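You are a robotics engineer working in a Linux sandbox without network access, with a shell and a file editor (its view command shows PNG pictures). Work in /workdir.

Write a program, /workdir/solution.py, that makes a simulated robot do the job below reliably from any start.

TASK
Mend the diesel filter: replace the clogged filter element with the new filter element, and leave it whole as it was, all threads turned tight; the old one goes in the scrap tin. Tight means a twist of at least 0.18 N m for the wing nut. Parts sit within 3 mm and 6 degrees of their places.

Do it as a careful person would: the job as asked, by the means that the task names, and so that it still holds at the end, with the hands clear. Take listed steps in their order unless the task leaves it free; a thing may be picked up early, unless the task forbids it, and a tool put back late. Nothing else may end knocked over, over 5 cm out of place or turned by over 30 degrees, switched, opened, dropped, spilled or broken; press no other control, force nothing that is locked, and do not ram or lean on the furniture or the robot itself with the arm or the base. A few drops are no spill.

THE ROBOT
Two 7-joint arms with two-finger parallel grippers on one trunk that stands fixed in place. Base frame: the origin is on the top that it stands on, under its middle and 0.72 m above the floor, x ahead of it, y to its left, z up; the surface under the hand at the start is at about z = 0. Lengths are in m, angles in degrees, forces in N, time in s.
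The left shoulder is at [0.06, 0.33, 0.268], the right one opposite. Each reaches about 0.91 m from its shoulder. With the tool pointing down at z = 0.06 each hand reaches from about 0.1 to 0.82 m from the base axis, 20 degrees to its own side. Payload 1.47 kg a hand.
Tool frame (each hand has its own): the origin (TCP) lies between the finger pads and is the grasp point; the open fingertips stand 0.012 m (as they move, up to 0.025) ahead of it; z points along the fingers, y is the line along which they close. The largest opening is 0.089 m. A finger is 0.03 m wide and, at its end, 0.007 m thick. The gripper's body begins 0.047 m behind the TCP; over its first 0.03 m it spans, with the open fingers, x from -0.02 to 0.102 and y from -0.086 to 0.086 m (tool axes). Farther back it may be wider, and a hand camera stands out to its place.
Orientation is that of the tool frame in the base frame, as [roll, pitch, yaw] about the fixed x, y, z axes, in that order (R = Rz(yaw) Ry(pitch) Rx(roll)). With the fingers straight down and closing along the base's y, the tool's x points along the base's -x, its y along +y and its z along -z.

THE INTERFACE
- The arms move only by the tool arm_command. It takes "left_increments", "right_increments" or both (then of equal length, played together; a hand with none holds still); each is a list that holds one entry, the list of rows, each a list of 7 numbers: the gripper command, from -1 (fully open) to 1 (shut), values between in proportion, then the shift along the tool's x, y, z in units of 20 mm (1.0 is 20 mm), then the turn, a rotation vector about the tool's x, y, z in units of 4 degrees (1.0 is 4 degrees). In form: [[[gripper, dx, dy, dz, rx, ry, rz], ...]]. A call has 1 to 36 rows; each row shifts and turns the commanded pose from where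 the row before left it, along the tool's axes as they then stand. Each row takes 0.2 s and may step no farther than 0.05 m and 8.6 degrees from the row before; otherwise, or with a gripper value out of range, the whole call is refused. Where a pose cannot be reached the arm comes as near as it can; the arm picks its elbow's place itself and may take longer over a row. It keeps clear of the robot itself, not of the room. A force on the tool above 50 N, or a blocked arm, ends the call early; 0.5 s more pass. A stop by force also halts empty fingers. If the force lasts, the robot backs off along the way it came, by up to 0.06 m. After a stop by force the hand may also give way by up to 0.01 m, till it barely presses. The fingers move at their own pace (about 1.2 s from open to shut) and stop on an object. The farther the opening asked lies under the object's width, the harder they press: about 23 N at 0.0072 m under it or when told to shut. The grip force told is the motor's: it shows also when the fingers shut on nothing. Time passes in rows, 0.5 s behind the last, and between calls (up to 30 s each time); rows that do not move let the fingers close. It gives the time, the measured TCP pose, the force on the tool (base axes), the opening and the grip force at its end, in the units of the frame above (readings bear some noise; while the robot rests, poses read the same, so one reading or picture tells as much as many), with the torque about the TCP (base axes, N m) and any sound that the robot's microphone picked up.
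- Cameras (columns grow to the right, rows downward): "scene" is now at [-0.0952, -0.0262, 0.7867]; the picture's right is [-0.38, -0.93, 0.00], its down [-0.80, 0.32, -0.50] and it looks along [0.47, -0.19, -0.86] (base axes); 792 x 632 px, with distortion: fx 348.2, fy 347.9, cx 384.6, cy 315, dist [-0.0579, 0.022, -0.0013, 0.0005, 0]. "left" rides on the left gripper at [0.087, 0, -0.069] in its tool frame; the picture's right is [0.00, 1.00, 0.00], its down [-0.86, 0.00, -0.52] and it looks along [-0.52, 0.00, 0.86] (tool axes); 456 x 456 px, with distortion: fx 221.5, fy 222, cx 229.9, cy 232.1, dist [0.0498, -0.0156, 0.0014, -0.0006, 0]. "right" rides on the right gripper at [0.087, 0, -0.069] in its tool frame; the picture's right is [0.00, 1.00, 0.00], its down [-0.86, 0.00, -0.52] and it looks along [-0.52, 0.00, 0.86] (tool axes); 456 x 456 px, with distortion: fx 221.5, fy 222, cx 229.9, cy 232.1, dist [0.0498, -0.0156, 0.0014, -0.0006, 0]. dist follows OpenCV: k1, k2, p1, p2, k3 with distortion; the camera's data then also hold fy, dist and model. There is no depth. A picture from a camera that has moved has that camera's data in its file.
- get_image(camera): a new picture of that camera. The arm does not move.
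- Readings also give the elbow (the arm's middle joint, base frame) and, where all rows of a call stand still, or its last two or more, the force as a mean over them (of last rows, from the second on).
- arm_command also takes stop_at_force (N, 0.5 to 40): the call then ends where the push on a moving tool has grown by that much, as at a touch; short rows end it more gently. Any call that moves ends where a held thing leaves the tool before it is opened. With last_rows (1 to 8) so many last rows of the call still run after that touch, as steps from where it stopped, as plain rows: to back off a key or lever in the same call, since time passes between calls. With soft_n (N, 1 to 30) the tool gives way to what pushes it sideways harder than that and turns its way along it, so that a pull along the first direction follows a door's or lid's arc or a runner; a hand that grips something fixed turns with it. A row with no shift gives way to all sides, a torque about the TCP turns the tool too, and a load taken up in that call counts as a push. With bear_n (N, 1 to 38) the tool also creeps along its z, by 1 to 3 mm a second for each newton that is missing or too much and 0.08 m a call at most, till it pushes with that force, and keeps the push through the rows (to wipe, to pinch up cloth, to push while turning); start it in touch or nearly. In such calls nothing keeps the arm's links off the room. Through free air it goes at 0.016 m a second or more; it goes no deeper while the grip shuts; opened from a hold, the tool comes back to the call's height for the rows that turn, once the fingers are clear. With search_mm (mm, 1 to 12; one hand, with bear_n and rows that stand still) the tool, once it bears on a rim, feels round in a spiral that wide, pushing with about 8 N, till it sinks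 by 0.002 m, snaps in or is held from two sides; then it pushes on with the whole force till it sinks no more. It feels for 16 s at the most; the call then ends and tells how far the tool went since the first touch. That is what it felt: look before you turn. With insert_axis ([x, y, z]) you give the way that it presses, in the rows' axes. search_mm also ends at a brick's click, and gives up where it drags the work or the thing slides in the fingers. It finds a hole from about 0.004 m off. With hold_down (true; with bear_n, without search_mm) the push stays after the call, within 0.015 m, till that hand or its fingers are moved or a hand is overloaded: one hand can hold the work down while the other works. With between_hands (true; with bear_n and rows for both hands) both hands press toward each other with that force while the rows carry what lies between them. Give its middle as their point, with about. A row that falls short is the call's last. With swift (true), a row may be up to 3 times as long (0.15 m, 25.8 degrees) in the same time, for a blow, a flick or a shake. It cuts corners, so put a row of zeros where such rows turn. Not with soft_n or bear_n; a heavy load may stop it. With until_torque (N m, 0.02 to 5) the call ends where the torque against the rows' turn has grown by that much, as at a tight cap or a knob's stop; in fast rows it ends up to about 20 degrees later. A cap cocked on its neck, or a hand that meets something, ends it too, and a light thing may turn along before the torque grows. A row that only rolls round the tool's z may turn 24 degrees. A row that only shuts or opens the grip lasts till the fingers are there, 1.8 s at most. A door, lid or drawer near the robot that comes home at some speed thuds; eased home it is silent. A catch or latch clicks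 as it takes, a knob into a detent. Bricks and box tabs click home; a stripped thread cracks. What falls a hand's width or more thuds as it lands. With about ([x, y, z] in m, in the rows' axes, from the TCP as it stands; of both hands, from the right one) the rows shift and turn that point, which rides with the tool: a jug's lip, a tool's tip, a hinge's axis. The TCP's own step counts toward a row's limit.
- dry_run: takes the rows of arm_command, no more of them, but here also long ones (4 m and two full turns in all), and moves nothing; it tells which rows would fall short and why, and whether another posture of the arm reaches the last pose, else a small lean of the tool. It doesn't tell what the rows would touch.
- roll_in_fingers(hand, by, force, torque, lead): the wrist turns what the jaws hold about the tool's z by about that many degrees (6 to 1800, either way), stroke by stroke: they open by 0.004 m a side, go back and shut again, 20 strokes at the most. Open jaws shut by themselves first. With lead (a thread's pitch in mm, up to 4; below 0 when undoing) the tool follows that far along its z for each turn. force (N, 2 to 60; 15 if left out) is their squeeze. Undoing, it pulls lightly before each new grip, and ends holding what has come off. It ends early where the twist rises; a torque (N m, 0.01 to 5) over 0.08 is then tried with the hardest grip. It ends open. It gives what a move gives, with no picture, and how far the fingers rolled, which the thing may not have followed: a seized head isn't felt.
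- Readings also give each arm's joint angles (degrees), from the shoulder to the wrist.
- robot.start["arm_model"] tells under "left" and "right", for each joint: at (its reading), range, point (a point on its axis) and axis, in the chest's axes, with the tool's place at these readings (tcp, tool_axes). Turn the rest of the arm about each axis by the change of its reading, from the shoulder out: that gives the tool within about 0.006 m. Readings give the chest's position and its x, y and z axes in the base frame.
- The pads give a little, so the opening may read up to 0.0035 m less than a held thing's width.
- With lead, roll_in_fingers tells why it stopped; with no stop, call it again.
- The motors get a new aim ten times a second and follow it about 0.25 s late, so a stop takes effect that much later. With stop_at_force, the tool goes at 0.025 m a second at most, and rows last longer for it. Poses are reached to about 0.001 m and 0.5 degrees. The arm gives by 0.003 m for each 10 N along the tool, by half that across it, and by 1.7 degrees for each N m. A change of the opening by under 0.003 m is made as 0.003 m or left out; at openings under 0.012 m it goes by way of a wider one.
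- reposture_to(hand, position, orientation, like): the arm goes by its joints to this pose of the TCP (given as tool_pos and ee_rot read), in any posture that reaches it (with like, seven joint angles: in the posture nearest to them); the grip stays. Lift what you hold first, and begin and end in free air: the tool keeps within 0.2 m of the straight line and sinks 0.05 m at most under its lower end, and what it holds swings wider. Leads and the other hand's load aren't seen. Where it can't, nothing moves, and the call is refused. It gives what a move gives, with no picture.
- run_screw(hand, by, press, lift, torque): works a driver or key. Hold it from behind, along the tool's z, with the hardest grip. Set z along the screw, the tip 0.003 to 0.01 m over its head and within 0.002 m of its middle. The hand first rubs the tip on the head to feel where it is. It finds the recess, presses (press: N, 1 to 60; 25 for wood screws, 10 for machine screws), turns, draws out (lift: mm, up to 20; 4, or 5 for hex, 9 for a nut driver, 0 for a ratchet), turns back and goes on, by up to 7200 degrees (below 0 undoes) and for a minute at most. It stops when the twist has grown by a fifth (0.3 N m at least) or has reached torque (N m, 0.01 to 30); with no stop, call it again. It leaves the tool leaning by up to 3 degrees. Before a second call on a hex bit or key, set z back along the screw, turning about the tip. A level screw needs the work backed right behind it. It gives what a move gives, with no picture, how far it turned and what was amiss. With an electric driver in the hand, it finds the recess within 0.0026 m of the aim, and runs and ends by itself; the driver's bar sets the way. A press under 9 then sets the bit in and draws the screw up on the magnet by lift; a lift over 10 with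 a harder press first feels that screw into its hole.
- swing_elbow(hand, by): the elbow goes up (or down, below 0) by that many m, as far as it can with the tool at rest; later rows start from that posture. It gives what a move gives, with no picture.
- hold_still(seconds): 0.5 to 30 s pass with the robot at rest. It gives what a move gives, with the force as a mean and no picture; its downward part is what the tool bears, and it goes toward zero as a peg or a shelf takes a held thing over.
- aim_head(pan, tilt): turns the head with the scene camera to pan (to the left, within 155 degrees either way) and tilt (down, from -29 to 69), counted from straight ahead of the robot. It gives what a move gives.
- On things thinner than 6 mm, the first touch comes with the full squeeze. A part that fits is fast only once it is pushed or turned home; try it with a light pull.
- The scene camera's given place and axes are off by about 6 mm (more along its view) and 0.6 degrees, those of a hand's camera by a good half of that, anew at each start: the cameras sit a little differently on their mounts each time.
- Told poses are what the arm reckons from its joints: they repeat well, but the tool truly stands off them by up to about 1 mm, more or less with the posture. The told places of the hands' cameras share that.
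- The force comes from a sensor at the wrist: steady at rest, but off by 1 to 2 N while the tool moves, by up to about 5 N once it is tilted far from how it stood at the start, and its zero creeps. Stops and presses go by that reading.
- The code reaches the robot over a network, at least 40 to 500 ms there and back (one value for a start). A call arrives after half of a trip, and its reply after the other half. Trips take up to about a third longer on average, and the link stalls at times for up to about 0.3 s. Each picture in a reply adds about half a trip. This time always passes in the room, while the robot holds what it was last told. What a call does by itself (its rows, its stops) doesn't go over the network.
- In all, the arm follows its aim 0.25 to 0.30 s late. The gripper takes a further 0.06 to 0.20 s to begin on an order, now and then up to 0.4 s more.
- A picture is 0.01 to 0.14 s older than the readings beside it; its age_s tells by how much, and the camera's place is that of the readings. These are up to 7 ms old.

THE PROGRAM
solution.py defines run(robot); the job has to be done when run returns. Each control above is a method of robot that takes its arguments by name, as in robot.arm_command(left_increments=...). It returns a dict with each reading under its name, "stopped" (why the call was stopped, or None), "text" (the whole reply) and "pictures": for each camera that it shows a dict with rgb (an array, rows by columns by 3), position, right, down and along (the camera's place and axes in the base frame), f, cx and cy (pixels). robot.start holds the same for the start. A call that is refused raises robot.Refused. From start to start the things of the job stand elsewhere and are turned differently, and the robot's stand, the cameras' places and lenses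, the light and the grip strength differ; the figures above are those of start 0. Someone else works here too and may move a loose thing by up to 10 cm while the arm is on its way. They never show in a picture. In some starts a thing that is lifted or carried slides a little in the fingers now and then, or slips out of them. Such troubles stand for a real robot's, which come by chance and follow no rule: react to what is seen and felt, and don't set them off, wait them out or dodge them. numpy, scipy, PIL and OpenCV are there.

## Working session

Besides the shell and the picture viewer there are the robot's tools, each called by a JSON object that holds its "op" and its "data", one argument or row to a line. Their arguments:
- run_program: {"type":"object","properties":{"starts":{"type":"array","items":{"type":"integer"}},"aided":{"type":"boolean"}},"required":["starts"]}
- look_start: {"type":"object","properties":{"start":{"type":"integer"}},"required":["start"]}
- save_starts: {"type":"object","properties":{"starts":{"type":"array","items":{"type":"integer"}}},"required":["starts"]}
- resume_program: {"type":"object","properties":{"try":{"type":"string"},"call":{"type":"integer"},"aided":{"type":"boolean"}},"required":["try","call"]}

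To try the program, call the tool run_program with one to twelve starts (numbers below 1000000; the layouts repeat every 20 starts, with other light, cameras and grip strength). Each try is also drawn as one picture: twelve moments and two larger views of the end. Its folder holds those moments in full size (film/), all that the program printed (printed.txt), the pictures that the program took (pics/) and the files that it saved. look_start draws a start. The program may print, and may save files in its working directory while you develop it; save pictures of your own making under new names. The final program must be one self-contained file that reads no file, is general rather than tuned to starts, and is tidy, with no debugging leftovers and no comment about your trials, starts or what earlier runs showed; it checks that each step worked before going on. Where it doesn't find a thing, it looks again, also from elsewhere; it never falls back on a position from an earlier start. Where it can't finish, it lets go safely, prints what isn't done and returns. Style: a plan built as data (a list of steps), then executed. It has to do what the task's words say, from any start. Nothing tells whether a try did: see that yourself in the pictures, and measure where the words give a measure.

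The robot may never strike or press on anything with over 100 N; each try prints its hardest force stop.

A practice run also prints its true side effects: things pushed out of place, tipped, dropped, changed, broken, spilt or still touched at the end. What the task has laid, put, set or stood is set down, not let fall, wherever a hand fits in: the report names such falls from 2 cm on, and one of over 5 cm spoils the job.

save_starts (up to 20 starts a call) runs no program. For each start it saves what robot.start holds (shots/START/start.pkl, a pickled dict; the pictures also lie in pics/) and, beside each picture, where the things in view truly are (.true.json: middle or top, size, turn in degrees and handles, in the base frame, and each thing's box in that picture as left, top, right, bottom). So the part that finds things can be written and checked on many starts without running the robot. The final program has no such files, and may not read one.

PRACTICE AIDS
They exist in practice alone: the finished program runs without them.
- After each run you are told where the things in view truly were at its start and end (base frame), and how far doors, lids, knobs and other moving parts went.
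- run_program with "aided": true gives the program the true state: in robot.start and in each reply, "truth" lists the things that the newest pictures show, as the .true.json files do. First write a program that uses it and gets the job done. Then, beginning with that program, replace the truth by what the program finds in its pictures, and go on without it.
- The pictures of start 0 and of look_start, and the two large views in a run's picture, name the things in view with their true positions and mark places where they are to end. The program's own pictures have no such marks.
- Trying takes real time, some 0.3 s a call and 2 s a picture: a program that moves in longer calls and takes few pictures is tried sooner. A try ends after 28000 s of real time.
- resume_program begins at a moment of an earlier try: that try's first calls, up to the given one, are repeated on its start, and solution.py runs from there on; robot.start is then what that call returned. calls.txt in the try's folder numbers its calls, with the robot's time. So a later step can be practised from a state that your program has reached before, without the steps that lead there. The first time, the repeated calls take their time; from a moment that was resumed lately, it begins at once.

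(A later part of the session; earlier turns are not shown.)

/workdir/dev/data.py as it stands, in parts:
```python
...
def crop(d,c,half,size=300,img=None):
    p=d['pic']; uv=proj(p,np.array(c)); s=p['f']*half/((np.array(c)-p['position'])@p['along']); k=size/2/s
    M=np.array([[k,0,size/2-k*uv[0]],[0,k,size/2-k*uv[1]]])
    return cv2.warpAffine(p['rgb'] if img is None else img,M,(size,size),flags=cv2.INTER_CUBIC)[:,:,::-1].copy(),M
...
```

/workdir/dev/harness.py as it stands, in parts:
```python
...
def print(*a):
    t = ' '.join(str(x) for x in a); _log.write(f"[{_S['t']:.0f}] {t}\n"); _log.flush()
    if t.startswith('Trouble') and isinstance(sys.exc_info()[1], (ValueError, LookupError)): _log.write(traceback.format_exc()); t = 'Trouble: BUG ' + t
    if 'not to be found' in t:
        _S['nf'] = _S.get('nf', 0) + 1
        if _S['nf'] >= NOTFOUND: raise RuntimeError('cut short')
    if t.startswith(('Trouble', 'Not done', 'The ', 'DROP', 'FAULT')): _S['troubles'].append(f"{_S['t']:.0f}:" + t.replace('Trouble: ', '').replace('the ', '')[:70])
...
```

{"op": "run_program", "data": {
  "starts": [817,838,801,824,842,866,887,908,929,950]
}}

```text
start 817: the program ran to its end; ended at 886 s after 512 calls; force stops 0; side effects: none; picture: runs/037_start817/film.png
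truly, at the start (base frame, m): new filter element middle [0.544, -0.063, 0.025], turned 86.0 degrees; filter cover middle [0.35, 0.141, 0.106], turned -90.0 degrees; copper washer middle [0.35, 0.141, 0.143], turned -90.0 degrees; wing nut middle [0.35, 0.141, 0.157], turned -90.0 degrees; scrap tin middle [0.29, -0.034, 0.033], turned -90.0 degrees; rubber seal middle [0.371, -0.159, 0.033], turned -90.0 degrees; rubber seal middle [0.429, -0.159, 0.033], turned -90.0 degrees; rubber seal middle [0.313, -0.159, 0.033], turned -90.0 degrees; rubber seal middle [0.255, -0.159, 0.033], turned -90.0 degrees; dust ring middle [0.371, -0.239, 0.033], turned -90.0 degrees; dust ring middle [0.429, -0.239, 0.033], turned -90.0 degrees; filter body middle [0.35, 0.141, 0.084], turned -90.0 degrees; dust ring middle [0.313, -0.239, 0.033], turned -90.0 degrees; filter board middle [0.35, 0.066, 0.008], turned -90.0 degrees; dust ring middle [0.255, -0.239, 0.033], turned -90.0 degrees; lorry joint cross middle [0.33, -0.386, 0.094], turned -90.0 degrees
truly, at the end (base frame, m): new filter element middle [0.349, 0.141, 0.07], turned -158.0 degrees; filter cover middle [0.35, 0.141, 0.106], turned -90.0 degrees; copper washer middle [0.349, 0.141, 0.142], turned -120.0 degrees; wing nut middle [0.35, 0.141, 0.157], turned -103.0 degrees; clogged filter element middle [0.29, -0.034, 0.054], turned -90.0 degrees; scrap tin middle [0.29, -0.034, 0.033], turned -90.0 degrees; filter body middle [0.35, 0.141, 0.084], turned -90.0 degrees; filter board middle [0.35, 0.066, 0.008], turned -90.0 degrees; rubber seal middle [0.371, -0.159, 0.033], turned -90.0 degrees; rubber seal middle [0.313, -0.159, 0.033], turned -90.0 degrees; rubber seal middle [0.429, -0.159, 0.033],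 turned -90.0 degrees; rubber seal middle [0.255, -0.159, 0.033], turned -90.0 degrees; dust ring middle [0.371, -0.239, 0.033], turned -90.0 degrees; dust ring middle [0.313, -0.239, 0.033], turned -90.0 degrees; dust ring middle [0.429, -0.239, 0.033], turned -90.0 degrees; dust ring middle [0.255, -0.239, 0.033], turned -90.0 degrees
truly, parts that move: ball stud turns from 0 (shut) to 22 (open) degrees: -0 at the start, -0 to -0 on the way, -0 at the end
Trouble: the part has slipped out of the hand
Trouble: the pressure plate has slipped out of the hand
The wing nut is turned tight with 0.23 N m.
The filter is mended.

start 838: the program ran to its end; ended at 709 s after 382 calls; force stops 0; side effects: none; picture: runs/037_start838/film.png
truly, at the start (base frame, m): new filter element middle [0.452, 0.013, 0.05], turned -66.0 degrees; filter cover middle [0.35, 0.191, 0.106], turned -90.0 degrees; copper washer middle [0.35, 0.191, 0.143], turned -90.0 degrees; wing nut middle [0.35, 0.191, 0.157], turned -90.0 degrees; scrap tin middle [0.235, 0.022, 0.033], turned 98.0 degrees; rubber seal middle [0.371, -0.109, 0.033], turned -90.0 degrees; rubber seal middle [0.429, -0.109, 0.033], turned -90.0 degrees; filter board middle [0.35, 0.116, 0.008], turned -90.0 degrees; rubber seal middle [0.313, -0.109, 0.033], turned -90.0 degrees; filter body middle [0.35, 0.191, 0.084], turned -90.0 degrees; rubber seal middle [0.255, -0.109, 0.033], turned -90.0 degrees; dust ring middle [0.371, -0.189, 0.033], turned -90.0 degrees; dust ring middle [0.429, -0.189, 0.033], turned -90.0 degrees; dust ring middle [0.313, -0.189, 0.033], turned -90.0 degrees; dust ring middle [0.255, -0.189, 0.033], turned -90.0 degrees; thick short bolt middle [0.502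, 0.419, 0.011], turned 67.0 degrees
truly, at the end (base frame, m): new filter element middle [0.351, 0.189, 0.07], turned -67.0 degrees; filter cover middle [0.351, 0.19, 0.106], turned -91.0 degrees; copper washer middle [0.351, 0.19, 0.142], turned -91.0 degrees; wing nut middle [0.351, 0.19, 0.157], turned -107.0 degrees; clogged filter element middle [0.236, 0.022, 0.054], turned -82.0 degrees; scrap tin middle [0.235, 0.022, 0.033], turned 98.0 degrees; filter body middle [0.351, 0.19, 0.084], turned -91.0 degrees; filter board middle [0.35, 0.116, 0.008], turned -90.0 degrees; rubber seal middle [0.371, -0.109, 0.033], turned -90.0 degrees; rubber seal middle [0.313, -0.109, 0.033], turned -90.0 degrees; rubber seal middle [0.429, -0.109, 0.033], turned -90.0 degrees; rubber seal middle [0.255, -0.109, 0.033], turned -90.0 degrees; dust ring middle [0.371, -0.189, 0.033], turned -90.0 degrees; dust ring middle [0.313, -0.189, 0.033], turned -90.0 degrees; dust ring middle [0.429, -0.189, 0.033], turned -90.0 degrees; dust ring middle [0.255, -0.189, 0.033], turned -90.0 degrees
The wing nut is turned tight with 0.29 N m.
The filter is mended.

start 801: the program ran to its end; ended at 791 s after 484 calls; force stops 0; side effects: none; picture: runs/037_start801/film.png
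truly, at the start (base frame, m): new filter element middle [0.514, -0.031, 0.025], turned -86.0 degrees; filter cover middle [0.3, 0.141, 0.106], turned -90.0 degrees; copper washer middle [0.3, 0.141, 0.143], turned -90.0 degrees; wing nut middle [0.3, 0.141, 0.157], turned -90.0 degrees; scrap tin middle [0.143, -0.044, 0.028], turned 94.0 degrees; rubber seal middle [0.379, -0.159, 0.033], turned -90.0 degrees; thick short bolt middle [0.452, 0.369, 0.011], turned 67.0 degrees; filter body middle [0.3, 0.141, 0.084], turned -90.0 degrees; rubber seal middle [0.321, -0.159, 0.033], turned -90.0 degrees; thin short bolt middle [0.478, 0.405, 0.009], turned 105.0 degrees; small nut middle [0.476, 0.387, 0.007], turned -30.0 degrees; big nut middle [0.469, 0.421, 0.009], turned -70.0 degrees; small nut middle [0.492, 0.376, 0.007], turned -50.0 degrees; dust ring middle [0.379, -0.239, 0.033], turned -90.0 degrees; flat washer middle [0.503, 0.393, 0.005], turned -90.0 degrees; big nut middle [0.495, 0.427, 0.009], turned -90.0 degrees
truly, at the end (base frame, m): new filter element middle [0.3, 0.142, 0.07], turned 45.0 degrees; filter cover middle [0.3, 0.142, 0.106], turned -90.0 degrees; copper washer middle [0.299, 0.141, 0.142], turned -90.0 degrees; wing nut middle [0.3, 0.141, 0.157], turned -104.0 degrees; clogged filter element middle [0.174, -0.044, 0.054], turned -86.0 degrees; scrap tin middle [0.174, -0.044, 0.033], turned 94.0 degrees; filter body middle [0.3, 0.141, 0.084], turned -90.0 degrees; filter board middle [0.3, 0.066, 0.008], turned -90.0 degrees; rubber seal middle [0.321, -0.159, 0.033], turned -90.0 degrees; rubber seal middle [0.263, -0.159, 0.033], turned -90.0 degrees; rubber seal middle [0.379, -0.159, 0.033], turned -90.0 degrees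; rubber seal middle [0.205, -0.159, 0.033], turned -90.0 degrees; wash basin middle [0.551, 0.85, 0.169], turned -90.0 degrees; engine mount middle [0.599, 0.853, 0.173], turned 120.0 degrees; dust ring middle [0.321, -0.239, 0.033], turned -90.0 degrees; dust ring middle [0.263, -0.239, 0.033], turned -90.0 degrees
truly, parts that move: ball stud turns from 0 (shut) to 22 (open) degrees: -0 at the start, -0 to -0 on the way, -0 at the end
Trouble: the part has slipped out of the hand
The wing nut is turned tight with 0.24 N m.
The filter is mended.

start 824: the program ran to its end; ended at 880 s after 584 calls; force stops 0; side effects: none; picture: runs/037_start824/film.png
truly, at the start (base frame, m): new filter element middle [0.558, 0.027, 0.025], turned 84.0 degrees; filter cover middle [0.35, 0.191, 0.106], turned -90.0 degrees; copper washer middle [0.35, 0.191, 0.143], turned -90.0 degrees; wing nut middle [0.35, 0.191, 0.157], turned -90.0 degrees; scrap tin middle [0.305, 0.016, 0.033], turned -107.0 degrees; rubber seal middle [0.429, -0.109, 0.033], turned -90.0 degrees; rubber seal middle [0.371, -0.109, 0.033], turned -90.0 degrees; dust ring middle [0.429, -0.189, 0.033], turned -90.0 degrees; rubber seal middle [0.313, -0.109, 0.033], turned -90.0 degrees; dust ring middle [0.371, -0.189, 0.033], turned -90.0 degrees; dust ring middle [0.313, -0.189, 0.033], turned -90.0 degrees; rubber seal middle [0.255, -0.109, 0.033], turned -90.0 degrees; filter board middle [0.35, 0.116, 0.008], turned -90.0 degrees; pebble middle [0.654, -0.116, 0.004], turned -71.0 degrees; dust ring middle [0.255, -0.189, 0.033], turned -90.0 degrees; lorry joint cross middle [0.33, -0.336, 0.094], turned -90.0 degrees
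truly, at the end (base frame, m): new filter element middle [0.349, 0.191, 0.07], turned -126.0 degrees; filter cover middle [0.35, 0.191, 0.106], turned -97.0 degrees; copper washer middle [0.35, 0.192, 0.142], turned -116.0 degrees; wing nut middle [0.35, 0.191, 0.157], turned -103.0 degrees; clogged filter element middle [0.305, 0.017, 0.054], turned -107.0 degrees; scrap tin middle [0.305, 0.016, 0.033], turned -107.0 degrees; filter body middle [0.35, 0.191, 0.084], turned -90.0 degrees; filter board middle [0.35, 0.116, 0.008], turned -90.0 degrees; rubber seal middle [0.371, -0.109, 0.033], turned -90.0 degrees; rubber seal middle [0.313, -0.109, 0.033], turned -90.0 degrees; rubber seal middle [0.429, -0.109, 0.033], turned -90.0 degrees; rubber seal middle [0.255, -0.109, 0.033], turned -90.0 degrees; dust ring middle [0.371, -0.189, 0.033], turned -90.0 degrees; dust ring middle [0.313, -0.189, 0.033], turned -90.0 degrees; dust ring middle [0.429, -0.189, 0.033], turned -90.0 degrees; dust ring middle [0.255, -0.189, 0.033], turned -90.0 degrees
truly, parts that move: ball stud turns from 0 (shut) to 22 (open) degrees: -0 at the start, -0 to -0 on the way, -0 at the end
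Trouble: there is no way to get at the copper washer
The wing nut is turned tight with 0.24 N m.
The filter is mended.

start 842: the program ran to its end; ended at 655 s after 385 calls; force stops 0; side effects: none; picture: runs/037_start842/film.png
truly, at the start (base frame, m): new filter element middle [0.514, -0.126, 0.035], turned 54.0 degrees; filter cover middle [0.35, 0.041, 0.106], turned -90.0 degrees; copper washer middle [0.35, 0.041, 0.143], turned -90.0 degrees; wing nut middle [0.35, 0.041, 0.157], turned -90.0 degrees; scrap tin middle [0.257, -0.121, 0.033], turned 126.0 degrees; filter body middle [0.35, 0.041, 0.084], turned -90.0 degrees; thick short bolt middle [0.502, 0.269, 0.011], turned 67.0 degrees; filter board middle [0.35, -0.034, 0.008], turned -90.0 degrees; rubber seal middle [0.371, -0.259, 0.033], turned -90.0 degrees; rubber seal middle [0.313, -0.259, 0.033], turned -90.0 degrees; rubber seal middle [0.429, -0.259, 0.033], turned -90.0 degrees; rubber seal middle [0.255, -0.259, 0.033], turned -90.0 degrees; small nut middle [0.526, 0.287, 0.007], turned -30.0 degrees; small nut middle [0.542, 0.276, 0.007], turned -50.0 degrees; thin short bolt middle [0.528, 0.305, 0.009], turned 105.0 degrees; big nut middle [0.519, 0.321, 0.009], turned -70.0 degrees
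truly, at the end (base frame, m): new filter element middle [0.35, 0.04, 0.07], turned 54.0 degrees; filter cover middle [0.349, 0.04, 0.106], turned -90.0 degrees; copper washer middle [0.349, 0.04, 0.142], turned -90.0 degrees; wing nut middle [0.35, 0.041, 0.157], turned -103.0 degrees; clogged filter element middle [0.255, -0.122, 0.054], turned -99.0 degrees; scrap tin middle [0.257, -0.121, 0.033], turned 126.0 degrees; filter body middle [0.35, 0.041, 0.084], turned -90.0 degrees; filter board middle [0.35, -0.034, 0.008], turned -90.0 degrees; rubber seal middle [0.371, -0.259, 0.033], turned -90.0 degrees; rubber seal middle [0.313, -0.259, 0.033], turned -90.0 degrees; rubber seal middle [0.429, -0.259, 0.033], turned -90.0 degrees; rubber seal middle [0.255, -0.259, 0.033], turned -90.0 degrees; wash basin middle [0.601, 0.75, 0.169], turned -90.0 degrees; emery paper middle [0.539, 0.778, 0.114], its own corners [[0.532, 0.749, 0.104], [0.569, 0.782, 0.104], [0.544, 0.808, 0.104], [0.506, 0.775, 0.11]], 85% lying open; engine mount middle [0.649, 0.753, 0.173], turned 120.0 degrees; dust ring middle [0.371, -0.339, 0.033], turned -90.0 degrees
truly, parts that move: ball stud turns from 0 (shut) to 22 (open) degrees: -0 at the start, -0 to -0 on the way, -0 at the end
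The wing nut is turned tight with 0.24 N m.
The filter is mended.

start 866: the program ran to its end; ended at 835 s after 482 calls; force stops 0; side effects: none; picture: runs/037_start866/film.png
truly, at the start (base frame, m): new filter element middle [0.561, -0.078, 0.025], turned -84.0 degrees; filter cover middle [0.35, 0.091, 0.106], turned -90.0 degrees; copper washer middle [0.35, 0.091, 0.143], turned -90.0 degrees; wing nut middle [0.35, 0.091, 0.157], turned -90.0 degrees; scrap tin middle [0.266, -0.086, 0.033], turned 28.0 degrees; filter body middle [0.35, 0.091, 0.084], turned -90.0 degrees; thick short bolt middle [0.502, 0.319, 0.011], turned 67.0 degrees; small nut middle [0.526, 0.337, 0.007], turned -30.0 degrees; thin short bolt middle [0.528, 0.355, 0.009], turned 105.0 degrees; small nut middle [0.542, 0.326, 0.007], turned -50.0 degrees; big nut middle [0.519, 0.371, 0.009], turned -70.0 degrees; flat washer middle [0.553, 0.343, 0.005], turned -90.0 degrees; big nut middle [0.545, 0.377, 0.009], turned -90.0 degrees; rubber seal middle [0.371, -0.209, 0.033], turned -90.0 degrees; ball stud middle [0.594, 0.362, 0.016], turned to -0.0 degrees (shut 0.0, open 22.0); rubber seal middle [0.429, -0.209, 0.033], turned -90.0 degrees
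truly, at the end (base frame, m): new filter element middle [0.349, 0.09, 0.07], turned -75.0 degrees; filter cover middle [0.35, 0.09, 0.106], turned -89.0 degrees; copper washer middle [0.349, 0.091, 0.142], turned -159.0 degrees; wing nut middle [0.35, 0.09, 0.157], turned -104.0 degrees; clogged filter element middle [0.266, -0.087, 0.054], turned -107.0 degrees; scrap tin middle [0.266, -0.086, 0.033], turned 28.0 degrees; filter body middle [0.35, 0.09, 0.084], turned -90.0 degrees; filter board middle [0.35, 0.016, 0.008], turned -90.0 degrees; rubber seal middle [0.371, -0.209, 0.033], turned -90.0 degrees; rubber seal middle [0.313, -0.209, 0.033], turned -90.0 degrees; rubber seal middle [0.429, -0.209, 0.033], turned -90.0 degrees; rubber seal middle [0.255, -0.209, 0.033], turned -90.0 degrees; wash basin middle [0.601, 0.8, 0.169], turned -90.0 degrees; dust ring middle [0.371, -0.289, 0.033], turned -90.0 degrees; dust ring middle [0.313, -0.289, 0.033], turned -90.0 degrees; emery paper middle [0.539, 0.828, 0.114], its own corners [[0.532, 0.799, 0.104], [0.569, 0.832, 0.104], [0.544, 0.858, 0.104], [0.506, 0.825, 0.11]], 85% lying open
truly, parts that move: ball stud turns from 0 (shut) to 22 (open) degrees: -0 at the start, -0 to -0 on the way, -0 at the end
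Trouble: the part has slipped out of the hand
The wing nut is turned tight with 0.30 N m.
The filter is mended.

start 887: the program ran to its end; ended at 638 s after 384 calls; force stops 0; side effects: none; picture: runs/037_start887/film.png
truly, at the start (base frame, m): new filter element middle [0.403, -0.127, 0.05], turned 161.0 degrees; filter cover middle [0.3, 0.041, 0.106], turned -90.0 degrees; copper washer middle [0.3, 0.041, 0.143], turned -90.0 degrees; wing nut middle [0.3, 0.041, 0.157], turned -90.0 degrees; scrap tin middle [0.196, -0.126, 0.033], turned 148.0 degrees; rubber seal middle [0.379, -0.259, 0.033], turned -90.0 degrees; rubber seal middle [0.321, -0.259, 0.033], turned -90.0 degrees; rubber seal middle [0.263, -0.259, 0.033], turned -90.0 degrees; filter board middle [0.3, -0.034, 0.008], turned -90.0 degrees; filter body middle [0.3, 0.041, 0.084], turned -90.0 degrees; dust ring middle [0.379, -0.339, 0.033], turned -90.0 degrees; rubber seal middle [0.205, -0.259, 0.033], turned -90.0 degrees; dust ring middle [0.321, -0.339, 0.033], turned -90.0 degrees; dust ring middle [0.263, -0.339, 0.033], turned -90.0 degrees; thick short bolt middle [0.452, 0.269, 0.011], turned 67.0 degrees; dust ring middle [0.205, -0.339, 0.033], turned -90.0 degrees
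truly, at the end (base frame, m): new filter element middle [0.299, 0.04, 0.07], turned 161.0 degrees; filter cover middle [0.301, 0.04, 0.106], turned -91.0 degrees; copper washer middle [0.299, 0.04, 0.142], turned -90.0 degrees; wing nut middle [0.3, 0.04, 0.157], turned -104.0 degrees; clogged filter element middle [0.196, -0.126, 0.054], turned -77.0 degrees; scrap tin middle [0.196, -0.126, 0.033], turned 148.0 degrees; filter body middle [0.3, 0.04, 0.084], turned -90.0 degrees; filter board middle [0.3, -0.034, 0.008], turned -90.0 degrees; wash basin middle [0.551, 0.75, 0.169], turned -90.0 degrees; rubber seal middle [0.321, -0.259, 0.033], turned -90.0 degrees; rubber seal middle [0.263, -0.259, 0.033], turned -90.0 degrees; rubber seal middle [0.379, -0.259, 0.033], turned -90.0 degrees; rubber seal middle [0.205, -0.259, 0.033], turned -90.0 degrees; engine mount middle [0.599, 0.753, 0.173], turned 120.0 degrees; dust ring middle [0.321, -0.339, 0.033], turned -90.0 degrees; dust ring middle [0.263, -0.339, 0.033], turned -90.0 degrees
truly, parts that move: ball stud turns from 0 (shut) to 22 (open) degrees: -0 at the start, -0 to -0 on the way, -0 at the end
The wing nut is turned tight with 0.27 N m.
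The filter is mended.

start 908: the program ran to its end; ended at 799 s after 419 calls; force stops 0; side effects: none; picture: runs/037_start908/film.png
truly, at the start (base frame, m): new filter element middle [0.439, -0.023, 0.05], turned 93.0 degrees; filter cover middle [0.35, 0.091, 0.106], turned -90.0 degrees; copper washer middle [0.35, 0.091, 0.143], turned -90.0 degrees; wing nut middle [0.35, 0.091, 0.157], turned -90.0 degrees; scrap tin middle [0.29, -0.084, 0.033], turned -90.0 degrees; filter body middle [0.35, 0.091, 0.084], turned -90.0 degrees; rubber seal middle [0.429, -0.209, 0.033], turned -90.0 degrees; rubber seal middle [0.371, -0.209, 0.033], turned -90.0 degrees; rubber seal middle [0.313, -0.209, 0.033], turned -90.0 degrees; filter board middle [0.35, 0.016, 0.008], turned -90.0 degrees; dust ring middle [0.429, -0.289, 0.033], turned -90.0 degrees; thick short bolt middle [0.502, 0.319, 0.011], turned 67.0 degrees; dust ring middle [0.371, -0.289, 0.033], turned -90.0 degrees
truly, at the end (base frame, m): new filter element middle [0.351, 0.092, 0.07], turned 62.0 degrees; filter cover middle [0.351, 0.092, 0.106], turned -100.0 degrees; copper washer middle [0.351, 0.091, 0.142], turned -90.0 degrees; wing nut middle [0.35, 0.092, 0.157], turned -106.0 degrees; clogged filter element middle [0.291, -0.083, 0.054], turned -90.0 degrees; scrap tin middle [0.29, -0.083, 0.033], turned -90.0 degrees; filter body middle [0.35, 0.092, 0.084], turned -90.0 degrees; filter board middle [0.35, 0.017, 0.008], turned -90.0 degrees; rubber seal middle [0.371, -0.209, 0.033], turned -90.0 degrees; rubber seal middle [0.313, -0.209, 0.033], turned -90.0 degrees; rubber seal middle [0.429, -0.209, 0.033], turned -90.0 degrees; rubber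 seal middle [0.255, -0.209, 0.033], turned -90.0 degrees; wash basin middle [0.601, 0.8, 0.169], turned -90.0 degrees; dust ring middle [0.371, -0.289, 0.033], turned -90.0 degrees; dust ring middle [0.313, -0.289, 0.033], turned -90.0 degrees; dust ring middle [0.429, -0.289, 0.033], turned -90.0 degrees
truly, parts that move: ball stud turns from 0 (shut) to 22 (open) degrees: -0 at the start, -0 to -0 on the way, -0 at the end
Trouble: the part has slipped out of the hand
The wing nut is turned tight with 0.24 N m.
The filter is mended.

start 929: the program ran to its end; ended at 644 s after 397 calls; force stops 0; side effects: none; picture: runs/037_start929/film.png
truly, at the start (base frame, m): new filter element middle [0.429, -0.078, 0.05], turned 70.0 degrees; filter cover middle [0.35, 0.041, 0.106], turned -90.0 degrees; copper washer middle [0.35, 0.041, 0.143], turned -90.0 degrees; wing nut middle [0.35, 0.041, 0.157], turned -90.0 degrees; scrap tin middle [0.274, -0.152, 0.033], turned 96.0 degrees; filter body middle [0.35, 0.041, 0.084], turned -90.0 degrees; thick short bolt middle [0.502, 0.269, 0.011], turned 67.0 degrees; rubber seal middle [0.371, -0.259, 0.033], turned -90.0 degrees; filter board middle [0.35, -0.034, 0.008], turned -90.0 degrees; rubber seal middle [0.313, -0.259, 0.033], turned -90.0 degrees; rubber seal middle [0.429, -0.259, 0.033], turned -90.0 degrees; rubber seal middle [0.255, -0.259, 0.033], turned -90.0 degrees; small nut middle [0.526, 0.287, 0.007], turned -30.0 degrees; thin short bolt middle [0.528, 0.305, 0.009], turned 105.0 degrees; small nut middle [0.542, 0.276, 0.007], turned -50.0 degrees; big nut middle [0.519, 0.321, 0.009], turned -70.0 degrees
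truly, at the end (base frame, m): new filter element middle [0.35, 0.04, 0.07], turned 41.0 degrees; filter cover middle [0.35, 0.04, 0.106], turned -90.0 degrees; copper washer middle [0.349, 0.041, 0.142], turned -90.0 degrees; wing nut middle [0.35, 0.04, 0.157], turned -105.0 degrees; clogged filter element middle [0.274, -0.152, 0.054], turned -79.0 degrees; scrap tin middle [0.274, -0.152, 0.033], turned 96.0 degrees; filter body middle [0.35, 0.04, 0.084], turned -90.0 degrees; filter board middle [0.35, -0.034, 0.008], turned -90.0 degrees; rubber seal middle [0.371, -0.259, 0.033], turned -90.0 degrees; rubber seal middle [0.313, -0.259, 0.033], turned -90.0 degrees; rubber seal middle [0.429, -0.259, 0.033], turned -90.0 degrees; rubber seal middle [0.255, -0.259, 0.033], turned -90.0 degrees; wash basin middle [0.601, 0.75, 0.169], turned -90.0 degrees; emery paper middle [0.539, 0.778, 0.114], its own corners [[0.532, 0.749, 0.104], [0.569, 0.782, 0.104], [0.544, 0.808, 0.104], [0.506, 0.775, 0.11]], 85% lying open; engine mount middle [0.649, 0.753, 0.173], turned 120.0 degrees; dust ring middle [0.371, -0.339, 0.033], turned -90.0 degrees
truly, parts that move: ball stud turns from 0 (shut) to 22 (open) degrees: -0 at the start, -0 to -0 on the way, -0 at the end
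The wing nut is turned tight with 0.27 N m.
The filter is mended.

start 950: the program ran to its end; ended at 752 s after 384 calls; force stops 0; side effects: none; picture: runs/037_start950/film.png
truly, at the start (base frame, m): new filter element middle [0.519, -0.09, 0.035], turned -49.0 degrees; filter cover middle [0.35, 0.091, 0.106], turned -90.0 degrees; copper washer middle [0.35, 0.091, 0.143], turned -90.0 degrees; wing nut middle [0.35, 0.091, 0.157], turned -90.0 degrees; scrap tin middle [0.393, -0.088, 0.033], turned 22.0 degrees; rubber seal middle [0.371, -0.209, 0.033], turned -90.0 degrees; rubber seal middle [0.429, -0.209, 0.033], turned -90.0 degrees; rubber seal middle [0.313, -0.209, 0.033], turned -90.0 degrees; filter board middle [0.35, 0.016, 0.008], turned -90.0 degrees; filter body middle [0.35, 0.091, 0.084], turned -90.0 degrees; rubber seal middle [0.255, -0.209, 0.033], turned -90.0 degrees; dust ring middle [0.371, -0.289, 0.033], turned -90.0 degrees; dust ring middle [0.429, -0.289, 0.033], turned -90.0 degrees; dust ring middle [0.313, -0.289, 0.033], turned -90.0 degrees; dust ring middle [0.255, -0.289, 0.033], turned -90.0 degrees; thick short bolt middle [0.502, 0.319, 0.011], turned 67.0 degrees
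truly, at the end (base frame, m): new filter element middle [0.348, 0.091, 0.07], turned -49.0 degrees; filter cover middle [0.349, 0.091, 0.106], turned -90.0 degrees; copper washer middle [0.348, 0.091, 0.142], turned -90.0 degrees; wing nut middle [0.349, 0.091, 0.157], turned -102.0 degrees; clogged filter element middle [0.393, -0.088, 0.054], turned -68.0 degrees; scrap tin middle [0.393, -0.088, 0.033], turned 22.0 degrees; filter body middle [0.349, 0.091, 0.084], turned -90.0 degrees; filter board middle [0.35, 0.016, 0.008], turned -90.0 degrees; rubber seal middle [0.371, -0.209, 0.033], turned -90.0 degrees; rubber seal middle [0.313, -0.209, 0.033], turned -90.0 degrees; rubber seal middle [0.429, -0.209, 0.033], turned -90.0 degrees; rubber seal middle [0.255, -0.209, 0.033], turned -90.0 degrees; wash basin middle [0.601, 0.8, 0.169], turned -90.0 degrees; dust ring middle [0.371, -0.289, 0.033], turned -90.0 degrees; dust ring middle [0.313, -0.289, 0.033], turned -90.0 degrees; emery paper middle [0.538, 0.829, 0.114], its own corners [[0.531, 0.799, 0.104], [0.569, 0.832, 0.104], [0.544, 0.858, 0.104], [0.506, 0.826, 0.11]], 85% lying open
truly, parts that move: ball stud turns from 0 (shut) to 22 (open) degrees: -0 at the start, -0 to -0 on the way, -0 at the end
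The wing nut is turned tight with 0.25 N m.
The filter is mended.
```

```bash
cd /workdir && python3 - <<'E'
from PIL import Image, ImageDraw
import glob
fs=sorted(glob.glob('runs/037_start*/film.png'))
print(Image.open(fs[0]).size)
W=Image.new('RGB',(5*400,2*400))
for i,f in enumerate(fs):
    im=Image.open(f).convert('RGB').crop((760,600,1160,1000))
    ImageDraw.Draw(im).text((5,380),f.split('/')[1],fill=(255,255,0))
    W.paste(im,((i%5)*400,(i//5)*400))
W.save('/tmp/ends.png')
E
cat dev/sheet_run.py; ls runs/037_start824; cat runs/037_start824/printed.txt
```

```text
(1280, 1000)
import sys,glob,cv2,numpy as np,json
R='/workdir/runs/'+sys.argv[1]; t0,t1=float(sys.argv[2]),float(sys.argv[3]); step=int(sys.argv[4]) if len(sys.argv)>4 else 1; S=int(sys.argv[5]) if len(sys.argv)>5 else 228
calls=[(int(l.split()[0]),float(l.split()[1])) for l in open(R+'/calls.txt') if 'get_image' in l]
pics=sorted([f for f in glob.glob(R+'/pics/*_right.png') if not f.split('/')[-1].startswith('000')],key=lambda f:int(f.split('/')[-1].split('_')[0]))
ims=[]
for (c,t),f in [x for x in zip(calls,pics) if t0<=x[0][1]<=t1][::step]:
    im=cv2.resize(cv2.imread(f)[:390],(S,S*390//456),interpolation=cv2.INTER_AREA); cv2.putText(im,f'{c} {t:.0f}s',(2,14),0,0.5,(0,255,0),1); ims.append(im)
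n=1824//S
while len(ims)%n: ims.append(ims[0]*0)
cv2.imwrite('/tmp/v.png',np.vstack([np.hstack(ims[i:i+n]) for i in range(0,len(ims),n)])); print(len(ims))
calls.txt
film
film.png
pics
printed.txt
solution.py
Trouble: there is no way to get at the copper washer
The wing nut is turned tight with 0.24 N m.
The filter is mended.
```

View /tmp/ends.png

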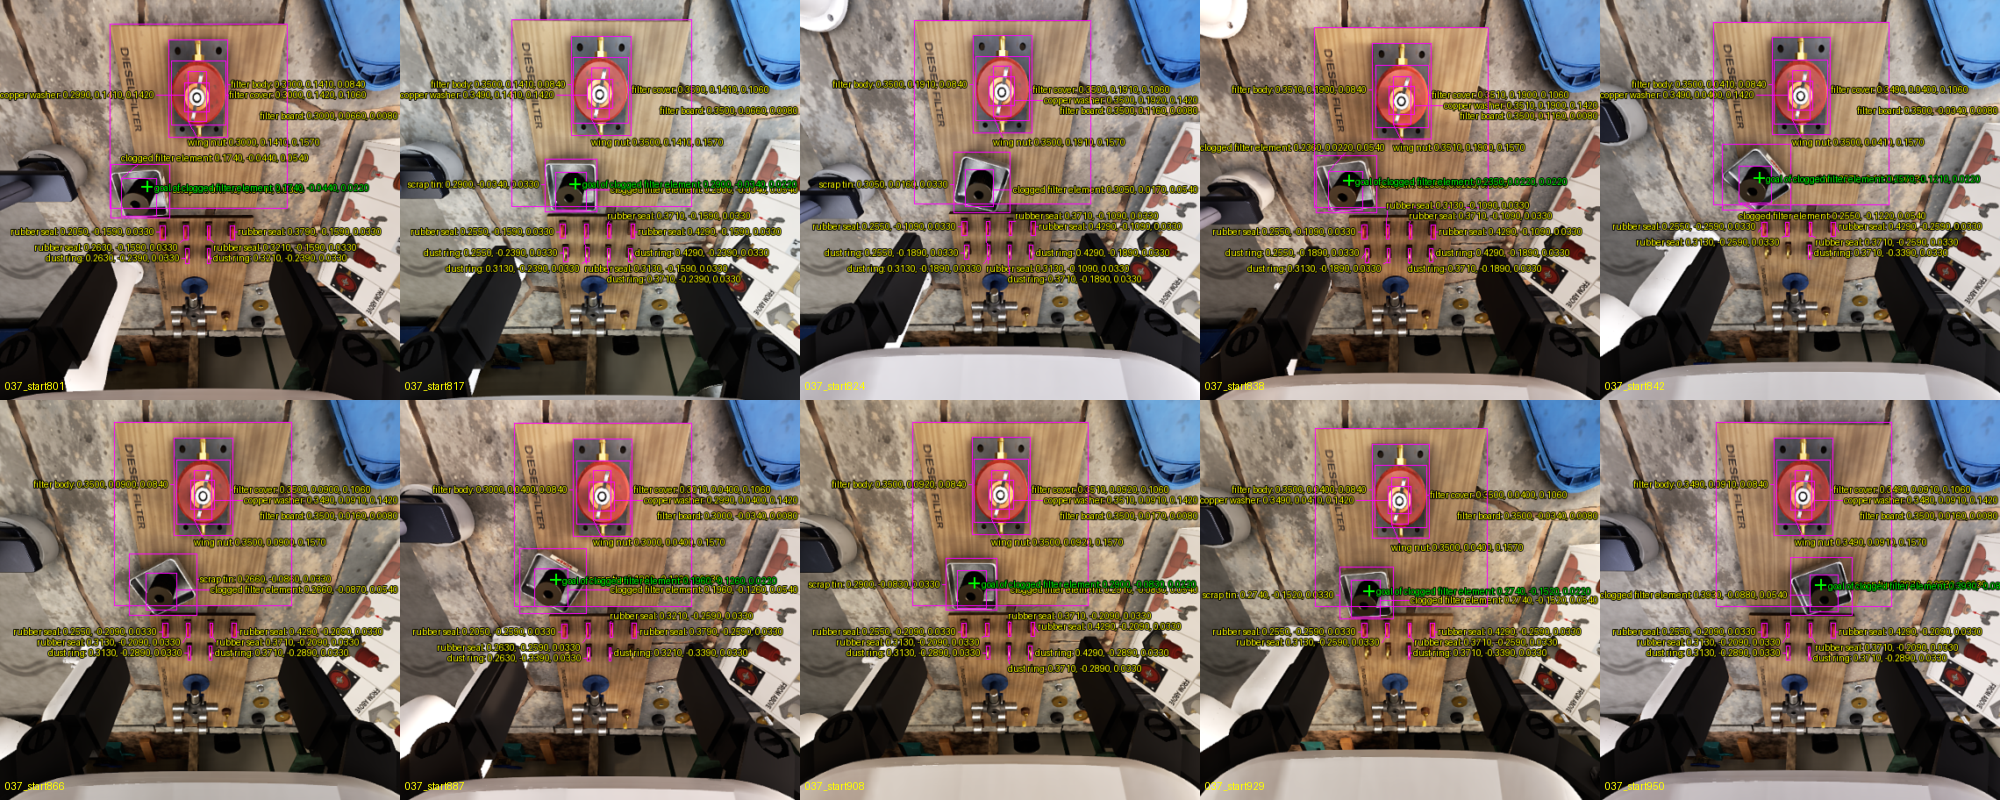

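View /workdir/runs/037_start824/film.png

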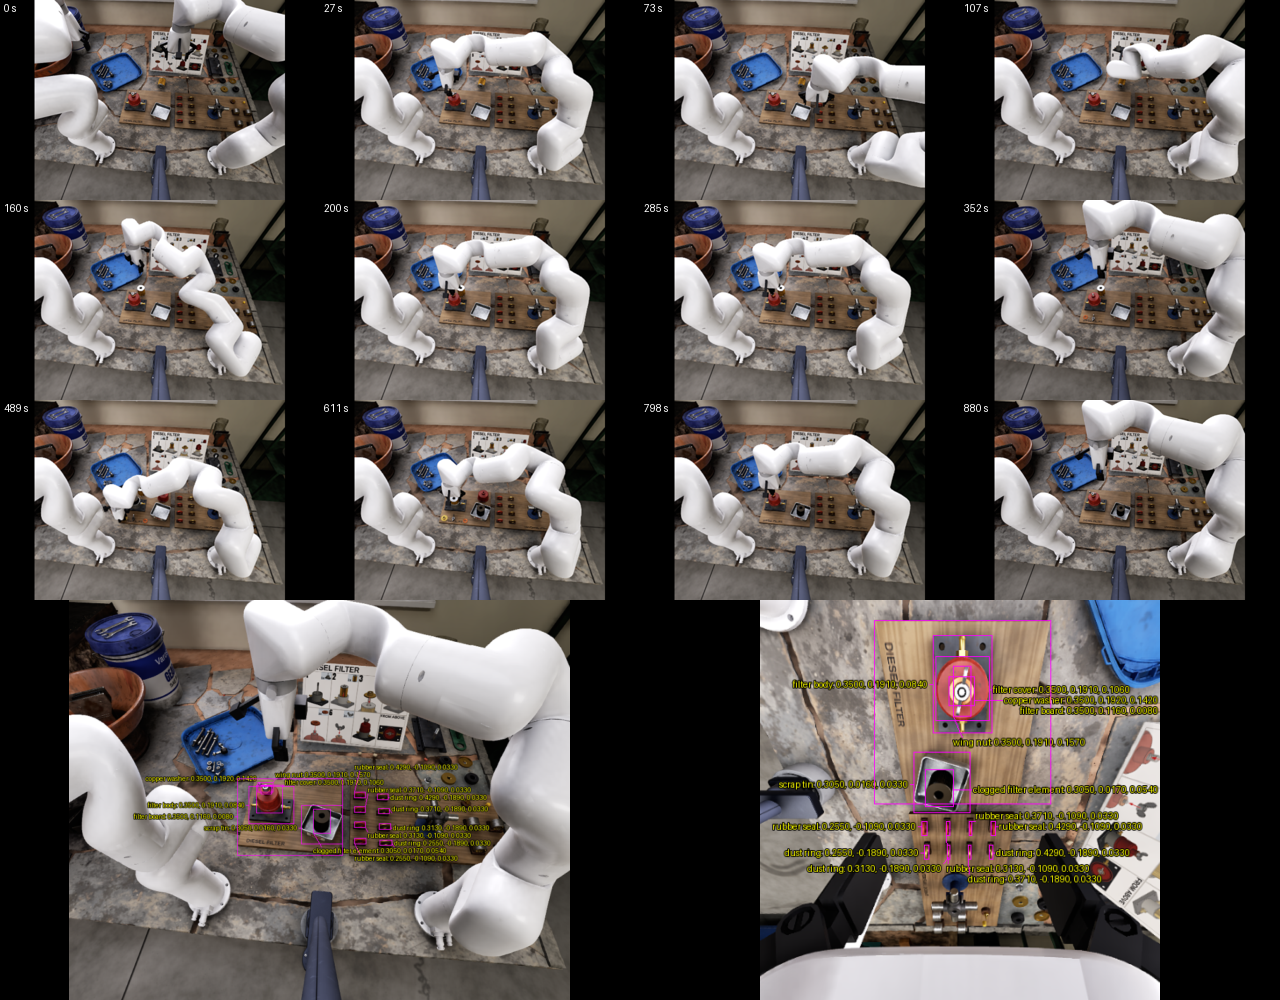

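```bash
cd /workdir && awk '$2>270 && $2<400' runs/037_start824/calls.txt | cut -c1-150 | head -150; python3 dev/sheet_run.py 037_start824 280 400
```

```text
143 271.1 s arm_command
144 272.1 s arm_command
145 277.6 s arm_command
146 281.6 s arm_command
147 283.4 s arm_command
148 285.2 s arm_command
149 287.0 s arm_command
150 288.4 s arm_command
151 290.3 s arm_command
152 293.1 s arm_command
153 296.3 s arm_command
154 297.8 s arm_command
155 299.0 s arm_command
156 299.2 s get_image
157 300.4 s dry_run
158 300.6 s dry_run
159 301.7 s dry_run
160 303.3 s arm_command
161 305.6 s arm_command
162 306.8 s arm_command
163 307.0 s get_image
164 308.7 s arm_command
165 310.7 s arm_command
166 312.3 s arm_command
167 315.2 s arm_command
168 316.9 s arm_command
169 319.0 s arm_command
170 322.3 s arm_command
171 323.7 s arm_command
172 325.0 s arm_command
173 325.2 s get_image
174 326.1 s dry_run
175 326.3 s dry_run
176 326.6 s dry_run
177 326.8 s dry_run
178 327.1 s dry_run
179 327.3 s dry_run
180 327.6 s dry_run
181 327.8 s dry_run
182 328.0 s dry_run
183 328.2 s dry_run
184 328.5 s dry_run
185 328.7 s dry_run
186 330.2 s dry_run
187 330.4 s dry_run
188 330.7 s dry_run
189 330.9 s dry_run
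190 331.1 s dry_run
191 331.4 s dry_run
192 331.6 s dry_run
193 333.1 s dry_run
194 333.4 s dry_run
195 333.6 s dry_run
196 333.8 s dry_run
197 334.0 s dry_run
198 334.3 s dry_run
199 334.5 s dry_run
200 334.8 s dry_run
201 335.0 s dry_run
202 335.2 s dry_run
203 335.5 s dry_run
204 335.7 s dry_run
205 336.0 s dry_run
206 336.2 s dry_run
207 337.7 s dry_run
208 338.0 s dry_run
209 338.2 s dry_run
210 338.5 s dry_run
211 338.8 s dry_run
212 339.0 s dry_run
213 339.2 s dry_run
214 339.5 s dry_run
215 339.7 s dry_run
216 340.0 s dry_run
217 340.2 s dry_run
218 341.6 s dry_run
219 341.9 s dry_run
220 342.1 s dry_run
221 342.4 s dry_run
222 342.6 s dry_run
223 342.8 s dry_run
224 343.1 s dry_run
225 343.3 s dry_run
226 343.5 s dry_run
227 343.8 s dry_run
228 344.1 s dry_run
229 344.3 s dry_run
230 344.5 s dry_run
231 344.8 s dry_run
232 345.0 s dry_run
233 345.2 s dry_run
234 347.4 s hold_still
235 349.2 s arm_command
236 349.5 s dry_run
237 351.6 s reposture_to
238 351.9 s dry_run
239 352.1 s dry_run
240 352.4 s dry_run
241 352.6 s dry_run
242 352.9 s dry_run
243 353.1 s dry_run
244 353.4 s dry_run
245 355.4 s arm_command
246 356.4 s arm_command
247 356.6 s get_image
248 357.7 s arm_command
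249 359.2 s arm_command
250 360.2 s arm_command
251 360.4 s get_image
252 361.5 s arm_command
253 362.9 s arm_command
254 364.4 s arm_command
255 366.3 s arm_command
256 366.5 s dry_run
257 368.5 s arm_command
258 368.7 s dry_run
259 368.9 s dry_run
260 372.3 s arm_command
261 372.6 s get_image
262 372.9 s dry_run
263 376.1 s arm_command
264 376.3 s get_image
265 376.6 s dry_run
266 379.8 s arm_command
267 380.0 s get_image
268 381.2 s dry_run
269 381.4 s dry_run
270 381.6 s dry_run
271 381.9 s dry_run
272 382.1 s dry_run
273 382.4 s dry_run
274 382.7 s dry_run
275 382.9 s dry_run
276 384.9 s arm_command
277 385.9 s arm_command
278 386.2 s get_image
279 387.3 s arm_command
280 388.7 s arm_command
281 389.7 s arm_command
282 389.9 s get_image
283 391.0 s arm_command
284 392.5 s arm_command
285 393.5 s arm_command
286 393.7 s get_image
287 398.7 s dry_run
288 399.0 s dry_run
289 399.2 s dry_run
290 399.4 s dry_run
291 399.7 s dry_run
292 399.9 s dry_run
16
```

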